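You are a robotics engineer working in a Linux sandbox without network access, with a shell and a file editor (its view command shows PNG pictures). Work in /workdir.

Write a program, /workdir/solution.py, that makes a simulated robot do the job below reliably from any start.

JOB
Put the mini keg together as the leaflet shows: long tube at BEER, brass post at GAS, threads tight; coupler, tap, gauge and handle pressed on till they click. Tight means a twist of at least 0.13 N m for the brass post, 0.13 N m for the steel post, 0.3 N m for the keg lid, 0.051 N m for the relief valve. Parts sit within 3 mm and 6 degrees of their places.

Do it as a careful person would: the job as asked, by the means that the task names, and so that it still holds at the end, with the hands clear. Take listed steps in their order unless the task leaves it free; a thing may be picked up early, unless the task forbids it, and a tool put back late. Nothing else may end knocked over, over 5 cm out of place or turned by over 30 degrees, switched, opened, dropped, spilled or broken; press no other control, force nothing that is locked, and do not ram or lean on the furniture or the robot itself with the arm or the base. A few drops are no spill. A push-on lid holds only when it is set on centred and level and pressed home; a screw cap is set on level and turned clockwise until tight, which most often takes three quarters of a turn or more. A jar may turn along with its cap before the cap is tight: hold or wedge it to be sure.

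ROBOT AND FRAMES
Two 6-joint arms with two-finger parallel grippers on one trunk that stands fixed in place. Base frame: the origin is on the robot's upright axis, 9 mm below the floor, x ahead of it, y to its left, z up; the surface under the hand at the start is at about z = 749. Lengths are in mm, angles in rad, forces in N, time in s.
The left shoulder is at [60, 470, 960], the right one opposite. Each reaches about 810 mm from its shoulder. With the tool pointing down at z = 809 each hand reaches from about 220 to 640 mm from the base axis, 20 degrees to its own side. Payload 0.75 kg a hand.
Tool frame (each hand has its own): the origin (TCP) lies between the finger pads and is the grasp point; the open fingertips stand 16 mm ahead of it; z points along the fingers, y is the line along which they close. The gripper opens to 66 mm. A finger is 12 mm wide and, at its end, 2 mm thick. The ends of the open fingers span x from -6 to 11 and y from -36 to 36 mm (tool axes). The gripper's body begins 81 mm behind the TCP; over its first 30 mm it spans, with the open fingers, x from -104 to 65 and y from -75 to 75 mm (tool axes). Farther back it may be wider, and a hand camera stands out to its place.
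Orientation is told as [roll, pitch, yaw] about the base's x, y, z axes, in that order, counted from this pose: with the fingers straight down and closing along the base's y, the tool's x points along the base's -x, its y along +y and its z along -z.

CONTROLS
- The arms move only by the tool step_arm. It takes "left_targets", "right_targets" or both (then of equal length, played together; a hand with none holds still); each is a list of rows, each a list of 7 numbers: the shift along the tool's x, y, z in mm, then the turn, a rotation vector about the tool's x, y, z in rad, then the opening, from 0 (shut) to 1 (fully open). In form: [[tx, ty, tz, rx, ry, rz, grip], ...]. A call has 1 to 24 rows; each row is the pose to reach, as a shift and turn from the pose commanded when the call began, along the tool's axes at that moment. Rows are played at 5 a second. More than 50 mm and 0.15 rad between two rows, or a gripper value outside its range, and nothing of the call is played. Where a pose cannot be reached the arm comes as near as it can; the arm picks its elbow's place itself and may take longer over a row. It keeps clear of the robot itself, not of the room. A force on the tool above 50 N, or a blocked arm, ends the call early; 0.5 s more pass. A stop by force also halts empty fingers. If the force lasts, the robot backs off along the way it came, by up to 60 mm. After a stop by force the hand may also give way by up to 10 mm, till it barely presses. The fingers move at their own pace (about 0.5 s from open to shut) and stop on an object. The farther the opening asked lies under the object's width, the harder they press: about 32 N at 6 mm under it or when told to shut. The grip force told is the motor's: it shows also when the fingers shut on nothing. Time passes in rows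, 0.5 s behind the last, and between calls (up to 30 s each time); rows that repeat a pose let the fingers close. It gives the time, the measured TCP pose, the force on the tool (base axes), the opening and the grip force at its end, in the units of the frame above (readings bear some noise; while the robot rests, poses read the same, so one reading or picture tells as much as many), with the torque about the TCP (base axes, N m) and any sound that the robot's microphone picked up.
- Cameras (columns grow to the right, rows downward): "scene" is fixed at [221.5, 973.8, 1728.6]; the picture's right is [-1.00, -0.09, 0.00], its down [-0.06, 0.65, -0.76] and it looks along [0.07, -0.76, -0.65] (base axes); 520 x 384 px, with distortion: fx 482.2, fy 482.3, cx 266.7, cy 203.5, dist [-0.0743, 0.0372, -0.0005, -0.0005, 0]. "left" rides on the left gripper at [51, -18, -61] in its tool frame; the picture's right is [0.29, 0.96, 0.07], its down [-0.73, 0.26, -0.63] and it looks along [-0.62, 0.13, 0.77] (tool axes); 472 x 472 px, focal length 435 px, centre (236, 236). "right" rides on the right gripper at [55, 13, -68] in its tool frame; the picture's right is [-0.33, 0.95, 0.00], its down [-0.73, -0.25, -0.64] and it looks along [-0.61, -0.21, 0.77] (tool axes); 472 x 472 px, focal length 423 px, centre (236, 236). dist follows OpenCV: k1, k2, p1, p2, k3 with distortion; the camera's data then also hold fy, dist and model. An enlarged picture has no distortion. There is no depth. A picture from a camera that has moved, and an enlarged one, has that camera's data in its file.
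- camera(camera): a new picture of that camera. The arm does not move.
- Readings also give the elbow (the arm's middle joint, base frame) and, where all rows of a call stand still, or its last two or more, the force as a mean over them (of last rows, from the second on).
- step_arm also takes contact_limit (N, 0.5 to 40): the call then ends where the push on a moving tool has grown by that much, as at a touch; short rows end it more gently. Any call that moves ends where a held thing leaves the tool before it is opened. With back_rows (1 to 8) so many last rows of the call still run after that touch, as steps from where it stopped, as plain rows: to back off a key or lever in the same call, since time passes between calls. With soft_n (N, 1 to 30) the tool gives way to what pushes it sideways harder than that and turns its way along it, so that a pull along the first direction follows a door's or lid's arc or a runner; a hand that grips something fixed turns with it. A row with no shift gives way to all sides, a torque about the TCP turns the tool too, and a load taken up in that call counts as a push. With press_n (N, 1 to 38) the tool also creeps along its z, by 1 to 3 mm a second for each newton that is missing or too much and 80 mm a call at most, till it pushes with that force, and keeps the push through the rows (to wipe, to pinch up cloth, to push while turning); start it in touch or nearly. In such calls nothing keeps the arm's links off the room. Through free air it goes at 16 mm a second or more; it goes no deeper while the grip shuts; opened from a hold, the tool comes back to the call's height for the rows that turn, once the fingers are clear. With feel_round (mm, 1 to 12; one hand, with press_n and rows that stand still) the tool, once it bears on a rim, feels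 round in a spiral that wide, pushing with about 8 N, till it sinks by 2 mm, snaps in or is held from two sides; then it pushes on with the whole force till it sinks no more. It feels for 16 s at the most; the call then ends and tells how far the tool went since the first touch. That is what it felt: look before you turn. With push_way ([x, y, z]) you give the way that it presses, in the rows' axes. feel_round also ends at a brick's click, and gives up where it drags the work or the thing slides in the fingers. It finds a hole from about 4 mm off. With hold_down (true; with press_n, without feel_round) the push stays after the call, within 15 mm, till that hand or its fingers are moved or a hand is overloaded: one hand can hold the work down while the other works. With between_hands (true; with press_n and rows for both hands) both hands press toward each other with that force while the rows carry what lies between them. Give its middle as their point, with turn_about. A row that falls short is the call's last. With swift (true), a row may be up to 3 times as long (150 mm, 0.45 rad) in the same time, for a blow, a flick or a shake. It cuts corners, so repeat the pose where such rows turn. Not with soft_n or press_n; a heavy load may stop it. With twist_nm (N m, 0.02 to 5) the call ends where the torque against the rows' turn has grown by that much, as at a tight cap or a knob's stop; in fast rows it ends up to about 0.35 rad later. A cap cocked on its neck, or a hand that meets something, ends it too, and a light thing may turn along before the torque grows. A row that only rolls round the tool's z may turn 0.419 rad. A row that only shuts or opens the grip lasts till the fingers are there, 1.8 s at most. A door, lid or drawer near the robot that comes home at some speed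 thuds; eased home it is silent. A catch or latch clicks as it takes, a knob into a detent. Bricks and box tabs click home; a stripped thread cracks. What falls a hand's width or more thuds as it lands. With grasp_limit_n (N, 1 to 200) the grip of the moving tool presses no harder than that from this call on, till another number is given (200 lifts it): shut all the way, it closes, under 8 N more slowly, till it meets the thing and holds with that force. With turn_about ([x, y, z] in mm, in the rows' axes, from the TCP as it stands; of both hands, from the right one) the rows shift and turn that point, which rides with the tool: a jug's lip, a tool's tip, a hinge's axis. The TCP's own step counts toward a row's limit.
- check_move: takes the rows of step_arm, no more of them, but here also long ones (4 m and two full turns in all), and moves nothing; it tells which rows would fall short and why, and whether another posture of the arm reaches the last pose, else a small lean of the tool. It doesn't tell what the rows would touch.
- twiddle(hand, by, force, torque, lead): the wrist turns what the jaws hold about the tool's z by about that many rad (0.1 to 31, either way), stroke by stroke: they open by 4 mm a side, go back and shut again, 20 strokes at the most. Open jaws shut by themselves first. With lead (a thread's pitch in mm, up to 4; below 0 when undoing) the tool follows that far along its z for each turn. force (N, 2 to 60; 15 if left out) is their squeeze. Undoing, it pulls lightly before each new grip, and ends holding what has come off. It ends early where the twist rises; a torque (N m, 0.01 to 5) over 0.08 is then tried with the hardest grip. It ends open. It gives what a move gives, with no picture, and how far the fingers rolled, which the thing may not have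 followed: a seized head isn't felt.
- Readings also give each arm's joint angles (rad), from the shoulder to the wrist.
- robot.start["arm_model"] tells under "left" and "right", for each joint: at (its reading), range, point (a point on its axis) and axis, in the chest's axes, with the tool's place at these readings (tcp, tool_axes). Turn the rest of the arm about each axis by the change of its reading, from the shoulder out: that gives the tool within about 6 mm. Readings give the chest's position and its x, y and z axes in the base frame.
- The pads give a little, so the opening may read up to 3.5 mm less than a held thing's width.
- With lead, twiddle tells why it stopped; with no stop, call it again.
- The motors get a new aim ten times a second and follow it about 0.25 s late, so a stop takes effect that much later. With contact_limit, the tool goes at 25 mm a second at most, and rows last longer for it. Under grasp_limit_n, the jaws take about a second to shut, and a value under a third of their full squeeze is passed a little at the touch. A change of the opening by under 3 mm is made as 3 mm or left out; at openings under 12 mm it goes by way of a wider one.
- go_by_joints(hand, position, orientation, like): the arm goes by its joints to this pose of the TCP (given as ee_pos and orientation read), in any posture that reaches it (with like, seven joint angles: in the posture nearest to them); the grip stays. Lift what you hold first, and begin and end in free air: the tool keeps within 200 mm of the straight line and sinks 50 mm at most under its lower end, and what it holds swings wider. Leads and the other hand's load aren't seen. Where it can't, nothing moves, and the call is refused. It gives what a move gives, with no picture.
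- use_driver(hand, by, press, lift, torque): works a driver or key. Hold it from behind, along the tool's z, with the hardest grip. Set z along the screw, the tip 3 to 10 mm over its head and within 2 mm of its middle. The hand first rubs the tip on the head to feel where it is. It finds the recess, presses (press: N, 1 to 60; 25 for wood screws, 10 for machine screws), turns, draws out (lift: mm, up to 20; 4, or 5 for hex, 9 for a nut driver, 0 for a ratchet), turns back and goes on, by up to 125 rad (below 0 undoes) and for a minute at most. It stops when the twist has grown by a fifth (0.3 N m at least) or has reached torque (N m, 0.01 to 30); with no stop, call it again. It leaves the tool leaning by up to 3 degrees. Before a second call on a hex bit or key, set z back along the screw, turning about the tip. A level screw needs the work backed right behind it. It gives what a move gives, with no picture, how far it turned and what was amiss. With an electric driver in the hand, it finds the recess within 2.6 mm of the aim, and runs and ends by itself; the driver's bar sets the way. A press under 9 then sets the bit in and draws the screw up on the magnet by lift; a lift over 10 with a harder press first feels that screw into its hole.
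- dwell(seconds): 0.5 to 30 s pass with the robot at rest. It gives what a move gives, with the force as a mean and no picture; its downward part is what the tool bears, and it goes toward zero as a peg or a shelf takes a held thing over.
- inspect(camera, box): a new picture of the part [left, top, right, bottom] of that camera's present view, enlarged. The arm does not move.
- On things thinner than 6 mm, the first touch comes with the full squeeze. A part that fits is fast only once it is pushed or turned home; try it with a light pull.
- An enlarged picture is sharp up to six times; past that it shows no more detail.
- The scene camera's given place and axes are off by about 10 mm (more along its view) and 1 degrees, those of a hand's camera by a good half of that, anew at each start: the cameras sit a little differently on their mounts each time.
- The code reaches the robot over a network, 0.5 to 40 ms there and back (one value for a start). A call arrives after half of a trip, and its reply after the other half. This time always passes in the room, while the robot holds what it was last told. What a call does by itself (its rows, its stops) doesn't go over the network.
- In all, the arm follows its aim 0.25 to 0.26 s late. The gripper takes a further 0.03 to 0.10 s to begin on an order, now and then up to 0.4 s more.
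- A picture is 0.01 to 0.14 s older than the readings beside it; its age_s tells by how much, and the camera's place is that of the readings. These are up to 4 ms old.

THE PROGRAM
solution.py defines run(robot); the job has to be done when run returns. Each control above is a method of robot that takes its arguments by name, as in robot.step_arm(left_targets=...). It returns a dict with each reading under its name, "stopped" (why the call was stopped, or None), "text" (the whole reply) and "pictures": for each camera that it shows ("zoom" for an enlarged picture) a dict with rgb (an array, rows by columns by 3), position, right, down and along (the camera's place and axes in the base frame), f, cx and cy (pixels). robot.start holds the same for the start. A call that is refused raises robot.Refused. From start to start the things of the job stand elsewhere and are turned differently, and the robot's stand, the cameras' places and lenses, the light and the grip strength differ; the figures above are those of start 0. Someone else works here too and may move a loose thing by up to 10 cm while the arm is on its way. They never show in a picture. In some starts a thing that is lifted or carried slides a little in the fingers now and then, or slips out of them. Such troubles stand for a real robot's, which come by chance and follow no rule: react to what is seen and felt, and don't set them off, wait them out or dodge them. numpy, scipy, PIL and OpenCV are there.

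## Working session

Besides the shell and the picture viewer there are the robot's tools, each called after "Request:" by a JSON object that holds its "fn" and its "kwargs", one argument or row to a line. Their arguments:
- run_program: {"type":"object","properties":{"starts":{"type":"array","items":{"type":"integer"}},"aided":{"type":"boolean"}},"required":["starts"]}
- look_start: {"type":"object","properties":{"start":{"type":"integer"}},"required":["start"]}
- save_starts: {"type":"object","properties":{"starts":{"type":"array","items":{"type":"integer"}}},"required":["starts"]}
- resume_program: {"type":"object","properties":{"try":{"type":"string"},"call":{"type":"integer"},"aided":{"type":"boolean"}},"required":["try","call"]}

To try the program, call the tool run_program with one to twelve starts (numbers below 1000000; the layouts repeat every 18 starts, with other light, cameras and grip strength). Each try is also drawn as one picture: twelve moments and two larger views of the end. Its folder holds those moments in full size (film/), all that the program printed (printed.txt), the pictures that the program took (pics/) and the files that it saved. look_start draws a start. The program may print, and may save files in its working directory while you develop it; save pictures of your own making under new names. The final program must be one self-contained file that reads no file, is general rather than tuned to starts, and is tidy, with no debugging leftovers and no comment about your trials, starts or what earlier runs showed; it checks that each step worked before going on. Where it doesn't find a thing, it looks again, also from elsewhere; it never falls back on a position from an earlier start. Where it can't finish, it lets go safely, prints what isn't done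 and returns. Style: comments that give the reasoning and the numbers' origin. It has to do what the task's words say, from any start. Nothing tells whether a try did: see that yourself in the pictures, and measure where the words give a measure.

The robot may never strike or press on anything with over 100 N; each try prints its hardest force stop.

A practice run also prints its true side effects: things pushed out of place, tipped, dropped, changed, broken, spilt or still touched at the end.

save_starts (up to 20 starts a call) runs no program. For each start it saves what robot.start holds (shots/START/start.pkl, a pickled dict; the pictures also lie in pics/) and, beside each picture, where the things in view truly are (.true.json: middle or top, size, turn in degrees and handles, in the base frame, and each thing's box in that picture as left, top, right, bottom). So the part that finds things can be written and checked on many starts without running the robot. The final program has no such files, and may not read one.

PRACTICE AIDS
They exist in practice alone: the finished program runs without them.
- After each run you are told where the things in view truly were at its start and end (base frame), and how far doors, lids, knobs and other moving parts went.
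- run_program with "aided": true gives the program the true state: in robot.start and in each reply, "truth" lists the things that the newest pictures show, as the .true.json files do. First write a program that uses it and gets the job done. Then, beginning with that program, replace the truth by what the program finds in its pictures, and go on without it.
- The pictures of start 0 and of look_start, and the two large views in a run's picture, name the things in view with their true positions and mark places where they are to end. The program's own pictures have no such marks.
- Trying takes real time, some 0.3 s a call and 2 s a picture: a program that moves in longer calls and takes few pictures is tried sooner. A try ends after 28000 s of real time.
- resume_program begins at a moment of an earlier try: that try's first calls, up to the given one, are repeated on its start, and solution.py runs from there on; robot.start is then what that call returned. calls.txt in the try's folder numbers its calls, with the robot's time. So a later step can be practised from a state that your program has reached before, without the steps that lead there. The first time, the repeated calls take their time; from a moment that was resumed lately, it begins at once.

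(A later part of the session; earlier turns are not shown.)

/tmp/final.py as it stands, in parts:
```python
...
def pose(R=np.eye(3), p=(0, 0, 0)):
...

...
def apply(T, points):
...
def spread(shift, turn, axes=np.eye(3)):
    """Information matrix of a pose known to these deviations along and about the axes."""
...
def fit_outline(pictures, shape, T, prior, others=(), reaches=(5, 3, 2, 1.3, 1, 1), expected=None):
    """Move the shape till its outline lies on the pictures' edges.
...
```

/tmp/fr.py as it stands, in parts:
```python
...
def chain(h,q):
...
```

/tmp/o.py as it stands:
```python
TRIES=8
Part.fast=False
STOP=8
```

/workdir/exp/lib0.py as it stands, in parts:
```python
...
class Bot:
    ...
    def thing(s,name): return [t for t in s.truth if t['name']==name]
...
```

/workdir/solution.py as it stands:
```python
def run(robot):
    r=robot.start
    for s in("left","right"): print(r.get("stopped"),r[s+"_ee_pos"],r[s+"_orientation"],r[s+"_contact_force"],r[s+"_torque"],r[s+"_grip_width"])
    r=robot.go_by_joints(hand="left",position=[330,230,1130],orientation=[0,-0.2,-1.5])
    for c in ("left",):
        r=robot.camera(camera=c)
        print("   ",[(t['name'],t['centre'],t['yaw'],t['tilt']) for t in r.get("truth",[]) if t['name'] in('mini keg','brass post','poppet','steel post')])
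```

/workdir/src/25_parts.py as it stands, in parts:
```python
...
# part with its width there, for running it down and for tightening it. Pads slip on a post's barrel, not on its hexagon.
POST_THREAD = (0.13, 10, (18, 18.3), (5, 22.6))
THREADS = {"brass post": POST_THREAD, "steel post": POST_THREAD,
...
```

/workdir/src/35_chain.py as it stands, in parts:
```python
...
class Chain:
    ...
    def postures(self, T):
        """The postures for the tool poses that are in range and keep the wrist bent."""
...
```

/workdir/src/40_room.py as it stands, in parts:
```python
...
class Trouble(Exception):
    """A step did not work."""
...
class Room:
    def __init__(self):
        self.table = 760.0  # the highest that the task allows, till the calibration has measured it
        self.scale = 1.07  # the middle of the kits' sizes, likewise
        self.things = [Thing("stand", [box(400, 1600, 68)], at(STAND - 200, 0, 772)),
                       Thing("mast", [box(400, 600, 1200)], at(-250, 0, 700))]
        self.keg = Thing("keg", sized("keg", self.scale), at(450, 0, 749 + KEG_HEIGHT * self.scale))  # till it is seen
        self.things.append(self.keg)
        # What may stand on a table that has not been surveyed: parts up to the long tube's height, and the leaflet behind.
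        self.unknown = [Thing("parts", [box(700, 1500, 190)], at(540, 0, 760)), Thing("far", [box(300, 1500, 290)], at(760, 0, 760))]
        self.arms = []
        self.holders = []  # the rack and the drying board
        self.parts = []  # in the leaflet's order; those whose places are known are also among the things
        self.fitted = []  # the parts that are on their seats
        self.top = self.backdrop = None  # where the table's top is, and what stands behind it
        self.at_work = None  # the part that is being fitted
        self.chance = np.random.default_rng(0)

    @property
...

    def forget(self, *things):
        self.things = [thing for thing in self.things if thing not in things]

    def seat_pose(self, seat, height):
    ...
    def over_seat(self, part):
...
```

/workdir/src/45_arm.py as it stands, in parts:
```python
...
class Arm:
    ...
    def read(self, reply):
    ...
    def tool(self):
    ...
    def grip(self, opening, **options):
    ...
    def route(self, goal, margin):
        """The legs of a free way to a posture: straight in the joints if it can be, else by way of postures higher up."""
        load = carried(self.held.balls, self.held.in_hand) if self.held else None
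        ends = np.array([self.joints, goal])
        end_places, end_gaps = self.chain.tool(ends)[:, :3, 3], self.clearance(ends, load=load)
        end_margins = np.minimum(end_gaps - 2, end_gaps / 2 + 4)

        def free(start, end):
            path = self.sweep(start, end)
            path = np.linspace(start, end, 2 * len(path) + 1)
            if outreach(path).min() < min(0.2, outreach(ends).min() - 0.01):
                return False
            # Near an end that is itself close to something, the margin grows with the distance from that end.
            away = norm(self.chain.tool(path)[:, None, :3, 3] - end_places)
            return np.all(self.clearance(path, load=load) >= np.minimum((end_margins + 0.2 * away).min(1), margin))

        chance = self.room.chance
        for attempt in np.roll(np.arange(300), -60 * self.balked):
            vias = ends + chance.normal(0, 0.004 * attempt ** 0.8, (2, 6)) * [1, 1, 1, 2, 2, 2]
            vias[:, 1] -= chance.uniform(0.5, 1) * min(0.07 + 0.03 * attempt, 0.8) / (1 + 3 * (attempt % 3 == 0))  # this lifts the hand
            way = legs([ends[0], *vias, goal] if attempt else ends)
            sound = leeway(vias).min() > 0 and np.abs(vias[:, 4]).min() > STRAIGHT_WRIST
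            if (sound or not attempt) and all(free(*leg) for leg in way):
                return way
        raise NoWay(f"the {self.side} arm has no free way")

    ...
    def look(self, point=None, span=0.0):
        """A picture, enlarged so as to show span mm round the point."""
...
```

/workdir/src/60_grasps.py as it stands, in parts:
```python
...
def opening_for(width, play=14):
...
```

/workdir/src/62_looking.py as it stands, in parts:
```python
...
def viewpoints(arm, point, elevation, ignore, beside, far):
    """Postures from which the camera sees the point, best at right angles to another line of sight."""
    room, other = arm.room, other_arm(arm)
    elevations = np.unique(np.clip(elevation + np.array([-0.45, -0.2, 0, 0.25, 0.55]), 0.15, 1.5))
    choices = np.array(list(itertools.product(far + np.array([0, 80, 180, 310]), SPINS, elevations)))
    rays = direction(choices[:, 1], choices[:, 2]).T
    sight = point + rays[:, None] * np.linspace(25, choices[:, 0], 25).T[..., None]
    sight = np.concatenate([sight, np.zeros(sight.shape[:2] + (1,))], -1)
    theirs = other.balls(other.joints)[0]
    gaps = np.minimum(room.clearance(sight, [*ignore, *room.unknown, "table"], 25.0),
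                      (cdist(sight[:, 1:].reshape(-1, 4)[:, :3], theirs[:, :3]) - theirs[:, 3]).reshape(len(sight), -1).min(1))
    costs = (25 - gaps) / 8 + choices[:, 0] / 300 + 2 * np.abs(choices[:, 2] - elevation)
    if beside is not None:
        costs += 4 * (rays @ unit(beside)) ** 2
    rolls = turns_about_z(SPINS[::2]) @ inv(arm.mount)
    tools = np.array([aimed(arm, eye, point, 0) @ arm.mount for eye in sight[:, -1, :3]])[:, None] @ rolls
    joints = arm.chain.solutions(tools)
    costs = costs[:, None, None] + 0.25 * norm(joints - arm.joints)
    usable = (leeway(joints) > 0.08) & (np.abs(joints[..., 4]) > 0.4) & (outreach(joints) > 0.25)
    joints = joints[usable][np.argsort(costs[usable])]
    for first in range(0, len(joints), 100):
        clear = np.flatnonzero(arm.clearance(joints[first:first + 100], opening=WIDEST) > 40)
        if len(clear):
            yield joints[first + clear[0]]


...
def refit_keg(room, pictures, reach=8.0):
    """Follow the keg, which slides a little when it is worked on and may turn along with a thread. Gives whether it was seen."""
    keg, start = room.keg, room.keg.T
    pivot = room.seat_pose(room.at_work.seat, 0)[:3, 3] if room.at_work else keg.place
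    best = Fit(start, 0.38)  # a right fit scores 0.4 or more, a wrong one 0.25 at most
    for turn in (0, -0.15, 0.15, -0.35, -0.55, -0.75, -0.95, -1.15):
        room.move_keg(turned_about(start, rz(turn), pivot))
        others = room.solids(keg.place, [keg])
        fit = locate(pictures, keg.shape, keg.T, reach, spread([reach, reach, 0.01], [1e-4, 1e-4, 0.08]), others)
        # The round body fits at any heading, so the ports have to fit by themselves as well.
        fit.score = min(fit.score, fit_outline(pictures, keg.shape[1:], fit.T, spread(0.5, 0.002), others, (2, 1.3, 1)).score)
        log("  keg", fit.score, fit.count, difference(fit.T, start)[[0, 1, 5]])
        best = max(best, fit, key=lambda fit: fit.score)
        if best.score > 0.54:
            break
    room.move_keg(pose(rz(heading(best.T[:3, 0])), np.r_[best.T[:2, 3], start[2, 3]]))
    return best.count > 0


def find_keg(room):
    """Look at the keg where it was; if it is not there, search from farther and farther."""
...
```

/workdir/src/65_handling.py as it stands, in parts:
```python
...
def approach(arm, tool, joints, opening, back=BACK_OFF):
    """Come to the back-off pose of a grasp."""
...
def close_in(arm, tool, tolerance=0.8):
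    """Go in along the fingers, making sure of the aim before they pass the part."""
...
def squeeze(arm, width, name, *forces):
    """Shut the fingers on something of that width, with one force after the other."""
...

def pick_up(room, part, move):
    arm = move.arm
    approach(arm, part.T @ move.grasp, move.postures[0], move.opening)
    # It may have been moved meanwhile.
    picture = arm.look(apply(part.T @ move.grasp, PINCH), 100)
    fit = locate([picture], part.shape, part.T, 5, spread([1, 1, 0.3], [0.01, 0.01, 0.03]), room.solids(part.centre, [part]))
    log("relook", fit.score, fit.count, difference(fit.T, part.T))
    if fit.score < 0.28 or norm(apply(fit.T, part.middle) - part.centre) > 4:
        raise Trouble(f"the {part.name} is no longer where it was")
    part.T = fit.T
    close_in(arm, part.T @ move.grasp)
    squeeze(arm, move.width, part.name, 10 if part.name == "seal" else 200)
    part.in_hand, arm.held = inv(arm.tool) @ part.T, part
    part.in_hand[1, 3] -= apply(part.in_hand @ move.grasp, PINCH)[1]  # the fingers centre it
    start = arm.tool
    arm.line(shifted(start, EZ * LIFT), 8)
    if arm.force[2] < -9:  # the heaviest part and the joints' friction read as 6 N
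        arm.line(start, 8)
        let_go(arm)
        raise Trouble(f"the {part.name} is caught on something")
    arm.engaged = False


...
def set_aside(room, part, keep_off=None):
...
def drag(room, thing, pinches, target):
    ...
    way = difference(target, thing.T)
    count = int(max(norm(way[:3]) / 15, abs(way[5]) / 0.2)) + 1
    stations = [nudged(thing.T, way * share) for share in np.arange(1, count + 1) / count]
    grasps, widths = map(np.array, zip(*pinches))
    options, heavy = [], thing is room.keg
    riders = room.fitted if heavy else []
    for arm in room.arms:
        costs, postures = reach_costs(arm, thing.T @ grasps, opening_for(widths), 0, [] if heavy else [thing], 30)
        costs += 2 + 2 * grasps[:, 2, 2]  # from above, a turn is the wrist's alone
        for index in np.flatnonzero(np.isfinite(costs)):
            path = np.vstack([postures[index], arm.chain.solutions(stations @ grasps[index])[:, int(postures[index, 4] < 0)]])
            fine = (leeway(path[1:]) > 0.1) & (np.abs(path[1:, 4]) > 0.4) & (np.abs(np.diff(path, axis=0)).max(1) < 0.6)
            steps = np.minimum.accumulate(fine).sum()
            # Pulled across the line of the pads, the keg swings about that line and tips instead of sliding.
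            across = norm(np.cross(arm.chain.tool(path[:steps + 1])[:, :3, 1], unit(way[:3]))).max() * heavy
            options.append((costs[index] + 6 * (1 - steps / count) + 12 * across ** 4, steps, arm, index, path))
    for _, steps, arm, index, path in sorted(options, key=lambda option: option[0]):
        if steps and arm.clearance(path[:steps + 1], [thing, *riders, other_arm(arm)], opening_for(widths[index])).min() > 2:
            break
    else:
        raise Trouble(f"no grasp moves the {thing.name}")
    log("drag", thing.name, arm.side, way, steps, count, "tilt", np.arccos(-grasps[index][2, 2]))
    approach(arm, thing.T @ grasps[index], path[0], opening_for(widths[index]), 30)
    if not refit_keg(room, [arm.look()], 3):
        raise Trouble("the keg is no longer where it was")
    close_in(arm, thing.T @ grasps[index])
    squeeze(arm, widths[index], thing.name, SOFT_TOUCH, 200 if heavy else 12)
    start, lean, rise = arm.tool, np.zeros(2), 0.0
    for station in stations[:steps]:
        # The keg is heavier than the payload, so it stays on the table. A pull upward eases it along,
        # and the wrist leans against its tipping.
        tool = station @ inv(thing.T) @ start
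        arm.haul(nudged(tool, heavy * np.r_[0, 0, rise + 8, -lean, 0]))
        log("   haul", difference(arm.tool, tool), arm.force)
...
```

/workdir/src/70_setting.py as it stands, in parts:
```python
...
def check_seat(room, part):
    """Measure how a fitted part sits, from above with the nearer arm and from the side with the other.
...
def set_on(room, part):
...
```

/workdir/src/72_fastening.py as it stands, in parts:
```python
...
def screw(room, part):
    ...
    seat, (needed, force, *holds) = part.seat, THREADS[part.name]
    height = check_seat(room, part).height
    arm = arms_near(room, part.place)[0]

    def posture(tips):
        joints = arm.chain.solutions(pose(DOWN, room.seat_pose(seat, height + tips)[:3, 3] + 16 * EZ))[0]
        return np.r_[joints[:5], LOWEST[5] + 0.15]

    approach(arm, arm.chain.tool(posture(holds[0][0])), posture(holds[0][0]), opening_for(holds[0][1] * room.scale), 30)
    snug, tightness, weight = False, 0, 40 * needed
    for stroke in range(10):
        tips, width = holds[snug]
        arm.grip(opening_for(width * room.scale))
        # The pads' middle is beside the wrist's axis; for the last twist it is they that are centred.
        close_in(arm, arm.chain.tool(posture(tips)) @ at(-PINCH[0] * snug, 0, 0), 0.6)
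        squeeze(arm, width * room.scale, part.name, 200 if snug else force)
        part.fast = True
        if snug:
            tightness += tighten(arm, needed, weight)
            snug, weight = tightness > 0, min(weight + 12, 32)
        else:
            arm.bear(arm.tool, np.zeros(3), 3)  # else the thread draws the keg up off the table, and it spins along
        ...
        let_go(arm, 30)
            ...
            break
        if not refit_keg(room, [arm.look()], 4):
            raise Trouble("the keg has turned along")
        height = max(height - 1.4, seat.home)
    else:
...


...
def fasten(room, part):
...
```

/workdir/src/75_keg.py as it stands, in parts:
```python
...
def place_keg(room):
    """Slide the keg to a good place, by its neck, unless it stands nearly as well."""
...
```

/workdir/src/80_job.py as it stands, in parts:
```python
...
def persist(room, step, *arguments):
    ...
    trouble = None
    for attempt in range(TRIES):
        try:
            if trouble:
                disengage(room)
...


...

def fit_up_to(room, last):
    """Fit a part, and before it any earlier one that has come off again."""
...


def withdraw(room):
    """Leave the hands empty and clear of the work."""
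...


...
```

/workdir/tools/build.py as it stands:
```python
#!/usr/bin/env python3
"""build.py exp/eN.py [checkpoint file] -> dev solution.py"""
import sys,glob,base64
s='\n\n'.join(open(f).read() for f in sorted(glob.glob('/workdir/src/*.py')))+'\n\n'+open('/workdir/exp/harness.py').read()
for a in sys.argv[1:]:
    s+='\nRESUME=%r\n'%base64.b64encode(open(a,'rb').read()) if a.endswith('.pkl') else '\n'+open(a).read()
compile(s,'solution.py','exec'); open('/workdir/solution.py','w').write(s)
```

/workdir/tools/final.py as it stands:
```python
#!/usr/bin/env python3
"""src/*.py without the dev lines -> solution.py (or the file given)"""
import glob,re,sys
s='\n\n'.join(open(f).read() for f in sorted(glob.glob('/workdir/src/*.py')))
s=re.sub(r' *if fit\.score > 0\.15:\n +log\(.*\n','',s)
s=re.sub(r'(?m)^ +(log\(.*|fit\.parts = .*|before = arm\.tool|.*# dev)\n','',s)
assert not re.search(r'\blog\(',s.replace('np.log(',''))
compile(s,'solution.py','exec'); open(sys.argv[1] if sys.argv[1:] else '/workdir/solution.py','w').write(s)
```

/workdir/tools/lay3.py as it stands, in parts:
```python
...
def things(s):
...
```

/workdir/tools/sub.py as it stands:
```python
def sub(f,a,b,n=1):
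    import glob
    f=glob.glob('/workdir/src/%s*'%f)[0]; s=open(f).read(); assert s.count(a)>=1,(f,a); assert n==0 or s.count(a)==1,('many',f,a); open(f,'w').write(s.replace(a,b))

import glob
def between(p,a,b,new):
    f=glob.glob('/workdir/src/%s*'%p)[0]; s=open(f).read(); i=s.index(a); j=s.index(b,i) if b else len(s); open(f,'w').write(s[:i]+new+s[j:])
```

```bash
cd /workdir && python3 - <<'EOF'
exec(open('tools/sub.py').read())
sub('25','POST_THREAD = (0.13, 10,','POST_THREAD = (0.13, 14,')
sub('62','''        # The round body fits at any heading, so the ports have to fit by themselves as well.
        fit.score = min(fit.score, fit_outline(pictures, keg.shape[1:], fit.T, spread(0.5, 0.002), others, (2, 1.3, 1)).score)
''','''        ports = fit_outline(pictures, keg.shape[1:], fit.T, spread(0.5, 0.002), others, (2, 1.3, 1))
        if turn or ports.count:  # the round body fits at any heading, so the ports have to fit by themselves as well
            fit.score = min(fit.score, ports.score)
''')
sub('62','''    costs = (25 - gaps) / 8 + choices[:, 0] / 300 + 2 * np.abs(choices[:, 2] - elevation)
''','''    costs = (25 - gaps) / 8 + choices[:, 0] / 300 + 2 * np.abs(choices[:, 2] - elevation) + room.whims(len(choices))
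''')
sub('40','''        self.chance = np.random.default_rng(0)
''','''        self.failures = 0  # how often the present step has failed
        self.chance = np.random.default_rng(0)
''')
sub('40','''    def forget(self, *things):''','''    def whims(self, count):
        """Random costs that grow with each failure, so that a step is not tried the same way over and over."""
        return self.chance.uniform(0, 0.7 * self.failures ** 2, count)

    def forget(self, *things):''')
sub('65','''def pick_up(room, part, move):
    arm = move.arm
    approach(arm, part.T @ move.grasp, move.postures[0], move.opening)
    # It may have been moved meanwhile.
    picture = arm.look(apply(part.T @ move.grasp, PINCH), 100)
''','''def look_again(room, arm, part, grasp):
    """A last look before a grasp, as the part may have been moved meanwhile. Gives its pose."""
    picture = arm.look(apply(part.T @ grasp, PINCH), 100)
''')
sub('65','''    part.T = fit.T
    close_in(arm, part.T @ move.grasp)
''','''    return fit.T


def pick_up(room, part, move):
    arm = move.arm
    approach(arm, part.T @ move.grasp, move.postures[0], move.opening)
    part.T = look_again(room, arm, part, move.grasp)
    close_in(arm, part.T @ move.grasp)
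''')
sub('65','''    if not refit_keg(room, [arm.look()], 3):
        raise Trouble("the keg is no longer where it was")
    close_in(arm, thing.T''','''    if not heavy:
        look_again(room, arm, thing, grasps[index])
    elif not refit_keg(room, [arm.look()], 3):
        raise Trouble("the keg is no longer where it was")
    close_in(arm, thing.T''')
sub('65','''        costs += 2 + 2 * grasps[:, 2, 2]  # from''','''        costs += room.whims(len(costs)) + 2 + 2 * grasps[:, 2, 2]  # from''')
between('72','''    approach(arm, arm.chain.tool(posture(holds[0][0]))''','''        part.fast = True
''','''    poised, snug, tightness, weight = False, False, 0, 40 * needed
    for stroke in range(10):
        tips, width = holds[snug]
        if not poised:
            approach(arm, arm.chain.tool(posture(tips)), posture(tips), opening_for(width * room.scale), 30)
        arm.grip(opening_for(width * room.scale))
        # The pads' middle is beside the wrist's axis; for the last twist it is they that are centred.
        close_in(arm, arm.chain.tool(posture(tips)) @ at(-PINCH[0] * snug, 0, 0), 0.6)
        squeeze(arm, width * room.scale, part.name, SOFT_TOUCH, 200 if snug else force)
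''')
sub('72','''        if not refit_keg(room, [arm.look()], 4):
            raise Trouble("the keg has turned along")
''','''        poised = refit_keg(room, [arm.look()], 4)
        if not poised:
            find_keg(room)
''')
between('80','def fit_up_to(room, last):','def withdraw(room):','''def put_on(room, part):
    """Get a part onto its seat, unless it is there."""
    room.at_work = part
    if part in room.loose:
        for arm in room.arms:
            if arm.held not in (None, part):
                set_aside(room, arm.held)
        if room.over_seat(part) and part.in_hand is None and not part.perched:
            room.forget(part)
    if part not in room.things:  # one that slipped from the fingers may have dropped onto its seat
        room.things.append(part)
        room.fitted.append(part)
        part.T = room.seat_pose(part.seat, part.seat.loose)
        with contextlib.suppress(Trouble):
            check_seat(room, part)
    if not any(arm.held for arm in room.arms):
        place_keg(room)
    if part in room.loose:
        set_on(room, part)


def fit_up_to(room, last):
    """Fit a part, and before it any earlier one that has come off again."""
    for number, part in enumerate(room.parts[:room.parts.index(last) + 1]):
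        if not part.done:
            put_on(room, part)
            if part.name == "brass post":  # screwing jolts the keg, so the other poppet is covered first
                put_on(room, room.parts[number + 1])
                room.at_work = part
            fasten(room, part)
            part.done = True


''')
sub('80','''    for attempt in range(TRIES):
        try:
''','''    for room.failures in range(TRIES):
        try:
''')
sub('80','attempt % 3 == 0','room.failures % 3 == 0')
EOF
sed -n 30,55p src/80*
```

```text
def persist(room, step, *arguments):
    """Do a step; after trouble, tidy up, look again and try anew."""
    trouble = None
    for room.failures in range(TRIES):
        try:
            if trouble:
                disengage(room)
                if room.parts:
                    find_keg(room)
                for arm in room.arms:
                    if arm.held and (isinstance(trouble, Lost) or room.failures % 3 == 0):
                        set_aside(room, arm.held)
                if isinstance(trouble, Unreachable) and room.at_work:
                    make_room(room, room.at_work)
            return step(room, *arguments)
        except (Trouble, ValueError) as error:
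            log("TROUBLE", error, __import__("traceback").format_exc() if not isinstance(error, Trouble) else "")
            trouble = error
    raise trouble


def find_parts(room):
    room.parts = room.parts or [Part(seat, room.scale) for seat in SEATS]
    for _ in range(3):  # a part that is still missing then may be hidden behind the keg, and is searched for in its turn
        survey(room)
```

```bash
cd /workdir && python3 - <<'EOF'
exec(open('tools/sub.py').read())
sub('80','''    for room.failures in range(TRIES):
''','''    for attempt in range(TRIES):
        room.failures = attempt
''')
sub('80','room.failures % 3 == 0','attempt % 3 == 0')
EOF
printf 'TRIES=8\n' > /tmp/o.py; python3 tools/build.py exp/job.py /tmp/o.py; python3 -m pyflakes solution.py 2>/dev/null | head
```

```text
(no output)
```

Request:
{"fn": "run_program", "kwargs": {
  "starts": [78,84,86,87,95,96,97,98,99,100,101,103],
  "aided": true
}}

```text
start 78: the program ran to its end; ended at 2020 s after 1523 calls; force stops 0; side effects: none; picture: runs/061_start78/film.png
truly, at the start (base frame, mm): mini keg middle [397.0, -79.0, 828.0], turned -3.0 degrees; short gas tube middle [527.0, 195.0, 766.0], turned 8.0 degrees; poppet middle [565.0, 129.0, 781.0], turned 128.0 degrees; long dip tube middle [571.0, 241.0, 823.0], turned -124.0 degrees; poppet middle [562.0, 73.0, 781.0], turned -177.0 degrees; lid seal middle [537.0, -373.0, 763.0], turned -93.0 degrees; brass post middle [310.0, 89.0, 753.0], turned 19.0 degrees; gas coupler middle [416.0, -289.0, 755.0], turned -106.0 degrees; steel post middle [635.0, -108.0, 753.0], turned 69.0 degrees; beer tap middle [315.0, -262.0, 753.0], turned 151.0 degrees; keg lid middle [345.0, 282.0, 755.0], turned 112.0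 degrees; relief valve middle [354.0, 178.0, 752.0], turned 122.0 degrees; pressure gauge middle [526.0, -263.0, 751.0], turned -111.0 degrees; tap handle middle [399.0, -416.0, 753.0], turned 176.0 degrees; tube rack middle [566.0, 154.0, 758.0], turned -93.0 degrees; drying board middle [533.0, -444.0, 752.0], turned -93.0 degrees
truly, at the end (base frame, mm): mini keg middle [297.0, -85.0, 828.0], turned -3.0 degrees; short gas tube middle [230.0, -81.0, 886.0], turned -32.0 degrees; poppet middle [365.0, -89.0, 918.0], turned 109.0 degrees; long dip tube middle [365.0, -88.0, 833.0], turned -106.0 degrees; poppet middle [230.0, -81.0, 918.0], turned 177.0 degrees; lid seal middle [298.0, -85.0, 898.0], turned -50.0 degrees; brass post middle [230.0, -82.0, 916.0], turned -4.0 degrees; gas coupler middle [230.0, -89.0, 942.0], turned -2.0 degrees; steel post middle [365.0, -88.0, 916.0], turned 161.0 degrees; beer tap middle [364.0, -105.0, 942.0], turned -3.0 degrees; keg lid middle [297.0, -85.0, 914.0], turned 26.0 degrees; relief valve middle [297.0, -85.0, 933.0], turned -158.0 degrees; pressure gauge middle [230.0, -82.0, 988.0], turned -3.0 degrees; tap handle middle [365.0, -88.0, 993.0], turned -37.0 degrees; drying board middle [533.0, -444.0, 752.0], turned -93.0 degrees
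DONE
calls 1523 clock 2019.7 cpu 202 wall 2665

start 84: the program ran to its end; ended at 2243 s after 1568 calls; force stops 0; side effects: none; picture: runs/061_start84/film.png
truly, at the start (base frame, mm): mini keg middle [384.0, -101.0, 819.0], turned 55.0 degrees; short gas tube middle [558.0, 210.0, 759.0], turned -65.0 degrees; poppet middle [461.0, 186.0, 773.0], turned 15.0 degrees; long dip tube middle [443.0, 293.0, 814.0], turned -152.0 degrees; poppet middle [470.0, 132.0, 773.0], turned -146.0 degrees; lid seal middle [501.0, -263.0, 756.0], turned -89.0 degrees; brass post middle [440.0, 415.0, 747.0], turned -178.0 degrees; gas coupler middle [614.0, 5.0, 749.0], turned 2.0 degrees; steel post middle [303.0, 91.0, 747.0], turned -178.0 degrees; beer tap middle [418.0, -464.0, 746.0], turned -28.0 degrees; keg lid middle [316.0, 194.0, 749.0], turned -114.0 degrees; relief valve middle [357.0, 100.0, 746.0], turned 27.0 degrees; pressure gauge middle [577.0, -267.0, 745.0], turned 41.0 degrees; tap handle middle [434.0, -365.0, 746.0], turned -168.0 degrees; tube rack middle [457.0, 210.0, 751.0], turned -80.0 degrees; drying board middle [502.0, -332.0, 746.0], turned -89.0 degrees
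truly, at the end (base frame, mm): mini keg middle [292.0, -96.0, 819.0], turned 25.0 degrees; short gas tube middle [233.0, -124.0, 875.0], turned -5.0 degrees; poppet middle [351.0, -68.0, 906.0], turned -35.0 degrees; long dip tube middle [351.0, -68.0, 824.0], turned -174.0 degrees; poppet middle [233.0, -124.0, 906.0], turned -76.0 degrees; lid seal middle [292.0, -95.0, 887.0], turned 44.0 degrees; brass post middle [233.0, -124.0, 904.0], turned 20.0 degrees; gas coupler middle [236.0, -130.0, 930.0], turned 26.0 degrees; steel post middle [351.0, -68.0, 904.0], turned -55.0 degrees; beer tap middle [358.0, -83.0, 930.0], turned 25.0 degrees; keg lid middle [292.0, -96.0, 902.0], turned -170.0 degrees; relief valve middle [292.0, -96.0, 921.0], turned -10.0 degrees; pressure gauge middle [233.0, -124.0, 974.0], turned 27.0 degrees; tap handle middle [351.0, -68.0, 979.0], turned 138.0 degrees; drying board middle [502.0, -332.0, 746.0], turned -89.0 degrees; tube rack middle [456.0, 211.0, 751.0], turned -80.0 degrees
DONE
calls 1568 clock 2242.8 cpu 265 wall 2837

start 86: the program ran to its end; ended at 2315 s after 1665 calls; force stops 0; side effects: none; picture: runs/061_start86/film.png
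truly, at the start (base frame, mm): mini keg middle [474.0, -4.0, 823.0], turned 145.0 degrees; short gas tube middle [696.0, 150.0, 757.0], turned 121.0 degrees; poppet middle [529.0, 264.0, 772.0], turned -90.0 degrees; long dip tube middle [548.0, 382.0, 817.0], turned 147.0 degrees; poppet middle [519.0, 206.0, 772.0], turned -149.0 degrees; lid seal middle [607.0, -226.0, 754.0], turned -92.0 degrees; brass post middle [301.0, 129.0, 744.0], turned 137.0 degrees; gas coupler middle [474.0, -229.0, 746.0], turned 128.0 degrees; steel post middle [341.0, 239.0, 744.0], turned 140.0 degrees; beer tap middle [394.0, -278.0, 743.0], turned 172.0 degrees; keg lid middle [373.0, 435.0, 745.0], turned 124.0 degrees; relief valve middle [415.0, 152.0, 742.0], turned 162.0 degrees; pressure gauge middle [381.0, -363.0, 742.0], turned -86.0 degrees; tap handle middle [627.0, -116.0, 743.0], turned 113.0 degrees; tube rack middle [533.0, 291.0, 748.0], turned -100.0 degrees
truly, at the end (base frame, mm): mini keg middle [362.0, -50.0, 823.0], turned 112.0 degrees; short gas tube middle [389.0, -116.0, 884.0], turned 150.0 degrees; poppet middle [388.0, -116.0, 917.0], turned -36.0 degrees; long dip tube middle [335.0, 16.0, 828.0], turned 106.0 degrees; poppet middle [335.0, 17.0, 917.0], turned 172.0 degrees; lid seal middle [362.0, -49.0, 897.0], turned -68.0 degrees; brass post middle [389.0, -116.0, 915.0], turned 26.0 degrees; gas coupler middle [396.0, -113.0, 943.0], turned 111.0 degrees; steel post middle [335.0, 16.0, 915.0], turned 100.0 degrees; beer tap middle [352.0, 23.0, 943.0], turned 112.0 degrees; keg lid middle [362.0, -50.0, 913.0], turned 25.0 degrees; relief valve middle [362.0, -50.0, 933.0], turned -59.0 degrees; pressure gauge middle [389.0, -116.0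, 992.0], turned 111.0 degrees; tap handle middle [335.0, 16.0, 997.0], turned 164.0 degrees; tube rack middle [531.0, 291.0, 748.0], turned -100.0 degrees
DONE
calls 1665 clock 2314.7 cpu 299 wall 3086

start 87: the program ran to its end; ended at 2148 s after 1568 calls; force stops 0; side effects: none; picture: runs/061_start87/film.png
truly, at the start (base frame, mm): mini keg middle [473.0, 62.0, 821.0], turned -8.0 degrees; short gas tube middle [631.0, 314.0, 759.0], turned -110.0 degrees; poppet middle [513.0, 311.0, 773.0], turned 12.0 degrees; long dip tube middle [513.0, 424.0, 816.0], turned -59.0 degrees; poppet middle [513.0, 254.0, 773.0], turned -123.0 degrees; lid seal middle [408.0, -233.0, 756.0], turned -71.0 degrees; brass post middle [437.0, 374.0, 746.0], turned -4.0 degrees; gas coupler middle [323.0, 53.0, 748.0], turned 179.0 degrees; steel post middle [320.0, 127.0, 746.0], turned -78.0 degrees; beer tap middle [306.0, -80.0, 745.0], turned 151.0 degrees; keg lid middle [283.0, 402.0, 747.0], turned -110.0 degrees; relief valve middle [263.0, 313.0, 744.0], turned -70.0 degrees; pressure gauge middle [449.0, -339.0, 754.0], turned 74.0 degrees; tap handle middle [533.0, -100.0, 745.0], turned -127.0 degrees; tube rack middle [513.0, 337.0, 750.0], turned -90.0 degrees; drying board middle [431.0, -302.0, 745.0], turned -71.0 degrees
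truly, at the end (base frame, mm): mini keg middle [305.0, 103.0, 821.0], turned -24.0 degrees; short gas tube middle [242.0, 131.0, 879.0], turned -179.0 degrees; poppet middle [367.0, 75.0, 911.0], turned 32.0 degrees; poppet middle [243.0, 131.0, 911.0], turned -162.0 degrees; lid seal middle [305.0, 102.0, 891.0], turned -171.0 degrees; brass post middle [242.0, 130.0, 909.0], turned 51.0 degrees; gas coupler middle [240.0, 124.0, 935.0], turned -24.0 degrees; steel post middle [367.0, 76.0, 909.0], turned -86.0 degrees; beer tap middle [360.0, 60.0, 935.0], turned -23.0 degrees; keg lid middle [305.0, 103.0, 907.0], turned 79.0 degrees; relief valve middle [305.0, 103.0, 926.0], turned -150.0 degrees; pressure gauge middle [242.0, 130.0, 982.0], turned -24.0 degrees; tap handle middle [367.0, 76.0, 987.0], turned -44.0 degrees; drying board middle [431.0, -302.0, 745.0], turned -71.0 degrees; tube rack middle [511.0, 337.0, 750.0], turned -91.0 degrees
DONE
calls 1568 clock 2148.1 cpu 292 wall 2840

start 95: the program ran to its end; ended at 2083 s after 1544 calls; force stops 0; side effects: none; picture: runs/061_start95/film.png
truly, at the start (base frame, mm): mini keg middle [319.0, 143.0, 825.0], turned -105.0 degrees; short gas tube middle [305.0, 414.0, 761.0], turned 95.0 degrees; poppet middle [590.0, 301.0, 776.0], turned -106.0 degrees; long dip tube middle [630.0, 409.0, 819.0], turned 53.0 degrees; poppet middle [570.0, 248.0, 776.0], turned -50.0 degrees; lid seal middle [413.0, -66.0, 758.0], turned -99.0 degrees; brass post middle [459.0, 320.0, 748.0], turned -123.0 degrees; gas coupler middle [258.0, -29.0, 750.0], turned -165.0 degrees; steel post middle [457.0, 424.0, 748.0], turned 66.0 degrees; beer tap middle [339.0, -322.0, 748.0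], turned -22.0 degrees; keg lid middle [283.0, 521.0, 750.0], turned 162.0 degrees; relief valve middle [256.0, 336.0, 747.0], turned -4.0 degrees; pressure gauge middle [338.0, -110.0, 746.0], turned 74.0 degrees; tap handle middle [491.0, -150.0, 748.0], turned 33.0 degrees; drying board middle [401.0, -139.0, 747.0], turned -99.0 degrees; tube rack middle [599.0, 326.0, 753.0], turned -110.0 degrees
truly, at the end (base frame, mm): mini keg middle [294.0, 106.0, 825.0], turned -32.0 degrees; short gas tube middle [235.0, 143.0, 884.0], turned 94.0 degrees; poppet middle [236.0, 142.0, 916.0], turned 133.0 degrees; long dip tube middle [353.0, 70.0, 830.0], turned -111.0 degrees; poppet middle [353.0, 69.0, 916.0], turned -96.0 degrees; lid seal middle [294.0, 106.0, 896.0], turned -57.0 degrees; brass post middle [235.0, 142.0, 914.0], turned 39.0 degrees; gas coupler middle [231.0, 136.0, 941.0], turned -32.0 degrees; steel post middle [352.0, 70.0, 914.0], turned 54.0 degrees; beer tap middle [343.0, 55.0, 941.0], turned -33.0 degrees; keg lid middle [294.0, 106.0, 912.0], turned 6.0 degrees; relief valve middle [294.0, 106.0, 932.0], turned -61.0 degrees; pressure gauge middle [235.0, 142.0, 988.0], turned -32.0 degrees; tap handle middle [352.0, 70.0, 993.0], turned -98.0 degrees
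DONE
calls 1544 clock 2082.7 cpu 196 wall 2634

start 96: the program ran to its end; ended at 2327 s after 1649 calls; force stops 0; side effects: none; picture: runs/061_start96/film.png
truly, at the start (base frame, mm): mini keg middle [397.0, -79.0, 828.0], turned -3.0 degrees; short gas tube middle [527.0, 195.0, 766.0], turned 8.0 degrees; poppet middle [565.0, 129.0, 781.0], turned 128.0 degrees; long dip tube middle [571.0, 241.0, 823.0], turned -124.0 degrees; poppet middle [562.0, 73.0, 781.0], turned -177.0 degrees; lid seal middle [537.0, -373.0, 763.0], turned -93.0 degrees; brass post middle [310.0, 89.0, 753.0], turned 19.0 degrees; gas coupler middle [416.0, -289.0, 755.0], turned -106.0 degrees; steel post middle [635.0, -108.0, 753.0], turned 69.0 degrees; beer tap middle [315.0, -262.0, 753.0], turned 151.0 degrees; keg lid middle [345.0, 282.0, 755.0], turned 112.0 degrees; relief valve middle [354.0, 178.0, 752.0], turned 122.0 degrees; pressure gauge middle [526.0, -263.0, 751.0], turned -111.0 degrees; tap handle middle [399.0, -415.0, 753.0], turned 176.0 degrees; tube rack middle [566.0, 154.0, 758.0], turned -93.0 degrees
truly, at the end (base frame, mm): mini keg middle [295.0, -85.0, 828.0], turned -5.0 degrees; short gas tube middle [228.0, -79.0, 886.0], turned -5.0 degrees; poppet middle [228.0, -80.0, 918.0], turned 92.0 degrees; long dip tube middle [363.0, -91.0, 833.0], turned -158.0 degrees; poppet middle [363.0, -91.0, 918.0], turned 151.0 degrees; brass post middle [228.0, -79.0, 916.0], turned -5.0 degrees; gas coupler middle [228.0, -86.0, 942.0], turned -4.0 degrees; steel post middle [363.0, -91.0, 916.0], turned 10.0 degrees; beer tap middle [361.0, -108.0, 942.0], turned -5.0 degrees; keg lid middle [295.0, -85.0, 914.0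], turned -2.0 degrees; relief valve middle [295.0, -85.0, 933.0], turned -99.0 degrees; pressure gauge middle [228.0, -79.0, 988.0], turned -4.0 degrees; tap handle middle [363.0, -91.0, 993.0], turned -40.0 degrees; drying board middle [533.0, -444.0, 752.0], turned -93.0 degrees
DONE
calls 1649 clock 2327.3 cpu 245 wall 2960

start 97: the program ran to its end; ended at 2307 s after 1685 calls; force stops 0; side effects: none; picture: runs/061_start97/film.png
truly, at the start (base frame, mm): mini keg middle [319.0, 37.0, 825.0], turned -175.0 degrees; short gas tube middle [326.0, 323.0, 760.0], turned 88.0 degrees; poppet middle [557.0, 260.0, 775.0], turned 30.0 degrees; long dip tube middle [535.0, 376.0, 819.0], turned -54.0 degrees; poppet middle [568.0, 203.0, 775.0], turned -33.0 degrees; lid seal middle [486.0, -172.0, 757.0], turned -75.0 degrees; brass post middle [372.0, 235.0, 753.0], turned -105.0 degrees; gas coupler middle [567.0, 59.0, 749.0], turned 173.0 degrees; steel post middle [432.0, 257.0, 747.0], turned -74.0 degrees; beer tap middle [317.0, -357.0, 746.0], turned 78.0 degrees; keg lid middle [316.0, 408.0, 748.0], turned -104.0 degrees; relief valve middle [324.0, 239.0, 745.0], turned -104.0 degrees; pressure gauge middle [415.0, -196.0, 745.0], turned -71.0 degrees; tap handle middle [420.0, -134.0, 746.0], turned -7.0 degrees; tube rack middle [552.0, 287.0, 751.0], turned -79.0 degrees; drying board middle [505.0, -244.0, 746.0], turned -75.0 degrees
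truly, at the end (base frame, mm): mini keg middle [294.0, 28.0, 825.0], turned 110.0 degrees; short gas tube middle [318.0, -38.0, 885.0], turned 144.0 degrees; poppet middle [269.0, 94.0, 918.0], turned -100.0 degrees; long dip tube middle [270.0, 94.0, 830.0], turned 176.0 degrees; poppet middle [318.0, -38.0, 918.0], turned -132.0 degrees; lid seal middle [294.0, 28.0, 898.0], turned -123.0 degrees; brass post middle [318.0, -38.0, 916.0], turned -91.0 degrees; gas coupler middle [325.0, -36.0, 944.0], turned 109.0 degrees; steel post middle [270.0, 94.0, 916.0], turned 134.0 degrees; beer tap middle [287.0, 100.0, 944.0], turned 110.0 degrees; keg lid middle [294.0, 28.0, 914.0], turned 115.0 degrees; relief valve middle [294.0, 28.0, 934.0], turned -155.0 degrees; pressure gauge middle [318.0, -38.0, 992.0], turned 109.0 degrees; tap handle middle [270.0, 94.0, 997.0], turned 168.0 degrees; tube rack middle [549.0, 286.0, 751.0], turned -80.0 degrees; drying board middle [501.0, -241.0, 746.0], turned -74.0 degrees
DONE
calls 1685 clock 2307.3 cpu 231 wall 3137

start 98: the program ran to its end; ended at 2025 s after 1439 calls; force stops 0; side effects: none; picture: runs/061_start98/film.png
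truly, at the start (base frame, mm): mini keg middle [425.0, -139.0, 815.0], turned 12.0 degrees; short gas tube middle [660.0, 63.0, 756.0], turned -74.0 degrees; poppet middle [480.0, 142.0, 770.0], turned -61.0 degrees; long dip tube middle [562.0, 210.0, 810.0], turned -108.0 degrees; poppet middle [439.0, 107.0, 770.0], turned -113.0 degrees; lid seal middle [411.0, -343.0, 753.0], turned -105.0 degrees; brass post middle [297.0, -19.0, 744.0], turned 100.0 degrees; gas coupler middle [489.0, -357.0, 746.0], turned -112.0 degrees; steel post middle [389.0, 76.0, 744.0], turned -150.0 degrees; beer tap middle [463.0, -498.0, 743.0], turned -24.0 degrees; keg lid middle [410.0, 276.0, 745.0], turned -97.0 degrees; relief valve middle [292.0, 93.0, 743.0], turned 34.0 degrees; pressure gauge middle [246.0, -586.0, 742.0], turned 53.0 degrees; tap handle middle [409.0, -557.0, 743.0], turned -43.0 degrees; drying board middle [393.0, -408.0, 743.0], turned -105.0 degrees; mini keg leaflet middle [654.0, -538.0, 874.0], turned -100.0 degrees
truly, at the end (base frame, mm): mini keg middle [278.0, -92.0, 815.0], turned 15.0 degrees; short gas tube middle [217.0, -108.0, 870.0], turned -82.0 degrees; poppet middle [340.0, -76.0, 900.0], turned -75.0 degrees; long dip tube middle [340.0, -76.0, 820.0], turned -135.0 degrees; poppet middle [216.0, -109.0, 900.0], turned -114.0 degrees; lid seal middle [279.0, -92.0, 881.0], turned 29.0 degrees; brass post middle [217.0, -108.0, 898.0], turned -151.0 degrees; gas coupler middle [218.0, -115.0, 923.0], turned 15.0 degrees; steel post middle [340.0, -76.0, 898.0], turned -168.0 degrees; beer tap middle [345.0, -92.0, 923.0], turned 15.0 degrees; keg lid middle [278.0, -92.0, 896.0], turned -113.0 degrees; relief valve middle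 [278.0, -92.0, 914.0], turned -125.0 degrees; pressure gauge middle [217.0, -108.0, 966.0], turned 15.0 degrees; tap handle middle [340.0, -76.0, 971.0], turned -52.0 degrees; drying board middle [393.0, -408.0, 743.0], turned -105.0 degrees; mini keg leaflet middle [654.0, -538.0, 874.0], turned -100.0 degrees
DONE
calls 1439 clock 2024.9 cpu 205 wall 2734

start 99: the program ran to its end; ended at 2220 s after 1556 calls; force stops 0; side effects: none; picture: runs/061_start99/film.png
truly, at the start (base frame, mm): mini keg middle [515.0, -3.0, 830.0], turned -101.0 degrees; short gas tube middle [732.0, 255.0, 769.0], turned 118.0 degrees; poppet middle [516.0, 197.0, 783.0], turned -76.0 degrees; long dip tube middle [538.0, 305.0, 825.0], turned -126.0 degrees; poppet middle [505.0, 144.0, 783.0], turned 30.0 degrees; lid seal middle [522.0, -235.0, 766.0], turned -75.0 degrees; brass post middle [427.0, 120.0, 757.0], turned -178.0 degrees; gas coupler middle [359.0, 111.0, 759.0], turned -18.0 degrees; steel post middle [379.0, 181.0, 757.0], turned -120.0 degrees; beer tap middle [384.0, -250.0, 756.0], turned 20.0 degrees; keg lid middle [411.0, 425.0, 759.0], turned 110.0 degrees; relief valve middle [294.0, 35.0, 756.0], turned -143.0 degrees; pressure gauge middle [290.0, -73.0, 755.0], turned -125.0 degrees; tap handle middle [368.0, -328.0, 756.0], turned -101.0 degrees; drying board middle [541.0, -303.0, 756.0], turned -75.0 degrees; mini keg leaflet middle [744.0, -184.0, 877.0], turned -96.0 degrees
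truly, at the end (base frame, mm): mini keg middle [342.0, -34.0, 830.0], turned -98.0 degrees; short gas tube middle [352.0, 31.0, 886.0], turned 52.0 degrees; poppet middle [334.0, -99.0, 917.0], turned -53.0 degrees; long dip tube middle [334.0, -99.0, 835.0], turned -51.0 degrees; poppet middle [351.0, 31.0, 917.0], turned 23.0 degrees; brass post middle [352.0, 31.0, 915.0], turned -141.0 degrees; gas coupler middle [345.0, 32.0, 941.0], turned -97.0 degrees; steel post middle [333.0, -99.0, 915.0], turned -66.0 degrees; beer tap middle [317.0, -96.0, 941.0], turned -100.0 degrees; keg lid middle [342.0, -34.0, 913.0], turned -130.0 degrees; relief valve middle [342.0, -34.0, 932.0], turned -20.0 degrees; pressure gauge middle [352.0, 31.0, 986.0], turned -98.0 degrees; tap handle middle [333.0, -99.0, 991.0], turned -45.0 degrees; drying board middle [541.0, -303.0, 756.0], turned -75.0 degrees; tube rack middle [520.0, 222.0, 761.0], turned -102.0 degrees
DONE
calls 1556 clock 2219.7 cpu 219 wall 2671

start 100: the program ran to its end; ended at 2343 s after 1652 calls; force stops 0; side effects: none; picture: runs/061_start100/film.png
truly, at the start (base frame, mm): mini keg middle [551.0, 38.0, 819.0], turned -84.0 degrees; short gas tube middle [654.0, 258.0, 756.0], turned 96.0 degrees; long dip tube middle [434.0, 427.0, 814.0], turned 130.0 degrees; poppet middle [495.0, 268.0, 771.0], turned 150.0 degrees; lid seal middle [561.0, -157.0, 753.0], turned -79.0 degrees; brass post middle [294.0, 98.0, 744.0], turned 99.0 degrees; gas coupler middle [343.0, -304.0, 745.0], turned 148.0 degrees; steel post middle [409.0, 164.0, 744.0], turned 109.0 degrees; beer tap middle [490.0, -303.0, 743.0], turned -76.0 degrees; keg lid middle [331.0, 321.0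, 745.0], turned 20.0 degrees; relief valve middle [355.0, 242.0, 742.0], turned 115.0 degrees; pressure gauge middle [355.0, -193.0, 741.0], turned 164.0 degrees; tap handle middle [395.0, -87.0, 743.0], turned -59.0 degrees; drying board middle [576.0, -229.0, 742.0], turned -79.0 degrees; tube rack middle [465.0, 345.0, 748.0], turned -69.0 degrees
truly, at the end (base frame, mm): mini keg middle [325.0, 17.0, 819.0], turned -82.0 degrees; short gas tube middle [316.0, 85.0, 878.0], turned 34.0 degrees; poppet middle [316.0, 85.0, 910.0], turned 113.0 degrees; gas coupler middle [308.0, 84.0, 935.0], turned -82.0 degrees; steel post middle [334.0, -51.0, 908.0], turned 51.0 degrees; beer tap middle [317.0, -54.0, 935.0], turned -82.0 degrees; keg lid middle [325.0, 17.0, 906.0], turned -53.0 degrees; relief valve middle [325.0, 17.0, 925.0], turned -143.0 degrees; pressure gauge middle [316.0, 85.0, 982.0], turned -82.0 degrees; tap handle middle [334.0, -51.0, 987.0], turned -60.0 degrees; tube rack middle [463.0, 345.0, 748.0], turned -69.0 degrees
DONE
calls 1652 clock 2342.9 cpu 283 wall 2839

start 101: the program ran to its end; ended at 2396 s after 1831 calls; force stops 0; side effects: none; picture: runs/061_start101/film.png
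truly, at the start (base frame, mm): mini keg middle [480.0, -27.0, 813.0], turned -145.0 degrees; short gas tube middle [420.0, 235.0, 754.0], turned -51.0 degrees; poppet middle [648.0, 229.0, 767.0], turned -158.0 degrees; long dip tube middle [674.0, 333.0, 808.0], turned -27.0 degrees; poppet middle [635.0, 176.0, 767.0], turned 71.0 degrees; lid seal middle [569.0, -192.0, 751.0], turned -93.0 degrees; brass post middle [424.0, 183.0, 742.0], turned 9.0 degrees; gas coupler middle [433.0, -196.0, 743.0], turned -6.0 degrees; steel post middle [530.0, 343.0, 747.0], turned 139.0 degrees; beer tap middle [330.0, -249.0, 741.0], turned -30.0 degrees; keg lid middle [545.0, 205.0, 743.0], turned -72.0 degrees; relief valve middle [520.0, 453.0, 740.0], turned 55.0 degrees; pressure gauge middle [484.0, -280.0, 740.0], turned -101.0 degrees; tap handle middle [382.0, -340.0, 741.0], turned -144.0 degrees; tube rack middle [654.0, 252.0, 745.0], turned -104.0 degrees; drying board middle [565.0, -260.0, 741.0], turned -93.0 degrees
truly, at the end (base frame, mm): mini keg middle [374.0, 34.0, 813.0], turned -106.0 degrees; short gas tube middle [392.0, 95.0, 868.0], turned 142.0 degrees; poppet middle [356.0, -29.0, 898.0], turned -132.0 degrees; long dip tube middle [356.0, -29.0, 818.0], turned 7.0 degrees; poppet middle [392.0, 95.0, 898.0], turned -64.0 degrees; brass post middle [392.0, 95.0, 896.0], turned 175.0 degrees; gas coupler middle [385.0, 97.0, 921.0], turned -106.0 degrees; steel post middle [356.0, -28.0, 896.0], turned 130.0 degrees; beer tap middle [340.0, -24.0, 921.0], turned -106.0 degrees; keg lid middle [374.0, 34.0, 894.0], turned -60.0 degrees; relief valve middle [374.0, 34.0, 913.0], turned -41.0 degrees; pressure gauge middle [392.0, 95.0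, 965.0], turned -105.0 degrees; tap handle middle [356.0, -28.0, 970.0], turned -102.0 degrees
DONE
calls 1831 clock 2396.4 cpu 257 wall 3079

start 103: the program ran to its end; ended at 2303 s after 1716 calls; force stops 0; side effects: none; picture: runs/061_start103/film.png
truly, at the start (base frame, mm): mini keg middle [500.0, -13.0, 820.0], turned -86.0 degrees; short gas tube middle [559.0, 367.0, 761.0], turned -42.0 degrees; poppet middle [546.0, 193.0, 775.0], turned -139.0 degrees; long dip tube middle [537.0, 299.0, 815.0], turned 98.0 degrees; poppet middle [550.0, 141.0, 775.0], turned -53.0 degrees; lid seal middle [508.0, -264.0, 759.0], turned -86.0 degrees; brass post middle [470.0, 130.0, 749.0], turned -62.0 degrees; gas coupler middle [406.0, -178.0, 751.0], turned -76.0 degrees; steel post middle [444.0, 244.0, 749.0], turned -141.0 degrees; beer tap middle [323.0, -319.0, 749.0], turned 77.0 degrees; keg lid middle [366.0, 159.0, 751.0], turned -62.0 degrees; relief valve middle [318.0, -1.0, 748.0], turned -163.0 degrees; pressure gauge middle [566.0, -160.0, 748.0], turned -54.0 degrees; tap handle middle [606.0, -289.0, 749.0], turned 13.0 degrees; tube rack middle [544.0, 217.0, 753.0], turned -85.0 degrees; drying board middle [512.0, -331.0, 748.0], turned -86.0 degrees
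truly, at the end (base frame, mm): mini keg middle [330.0, -26.0, 820.0], turned -93.0 degrees; poppet middle [333.0, 37.0, 904.0], turned 159.0 degrees; poppet middle [328.0, -89.0, 904.0], turned -71.0 degrees; lid seal middle [330.0, -25.0, 885.0], turned -102.0 degrees; brass post middle [333.0, 37.0, 902.0], turned 156.0 degrees; gas coupler middle [326.0, 38.0, 926.0], turned -93.0 degrees; steel post middle [327.0, -89.0, 902.0], turned -174.0 degrees; beer tap middle [311.0, -88.0, 926.0], turned -93.0 degrees; keg lid middle [330.0, -26.0, 900.0], turned 91.0 degrees; relief valve middle [330.0, -26.0, 918.0], turned -38.0 degrees; pressure gauge middle [333.0, 37.0, 970.0], turned -91.0 degrees; tap handle middle [327.0, -89.0, 975.0], turned -45.0 degrees; drying board middle [512.0, -331.0, 749.0], turned -86.0 degrees
DONE
calls 1716 clock 2302.5 cpu 213 wall 2972
```

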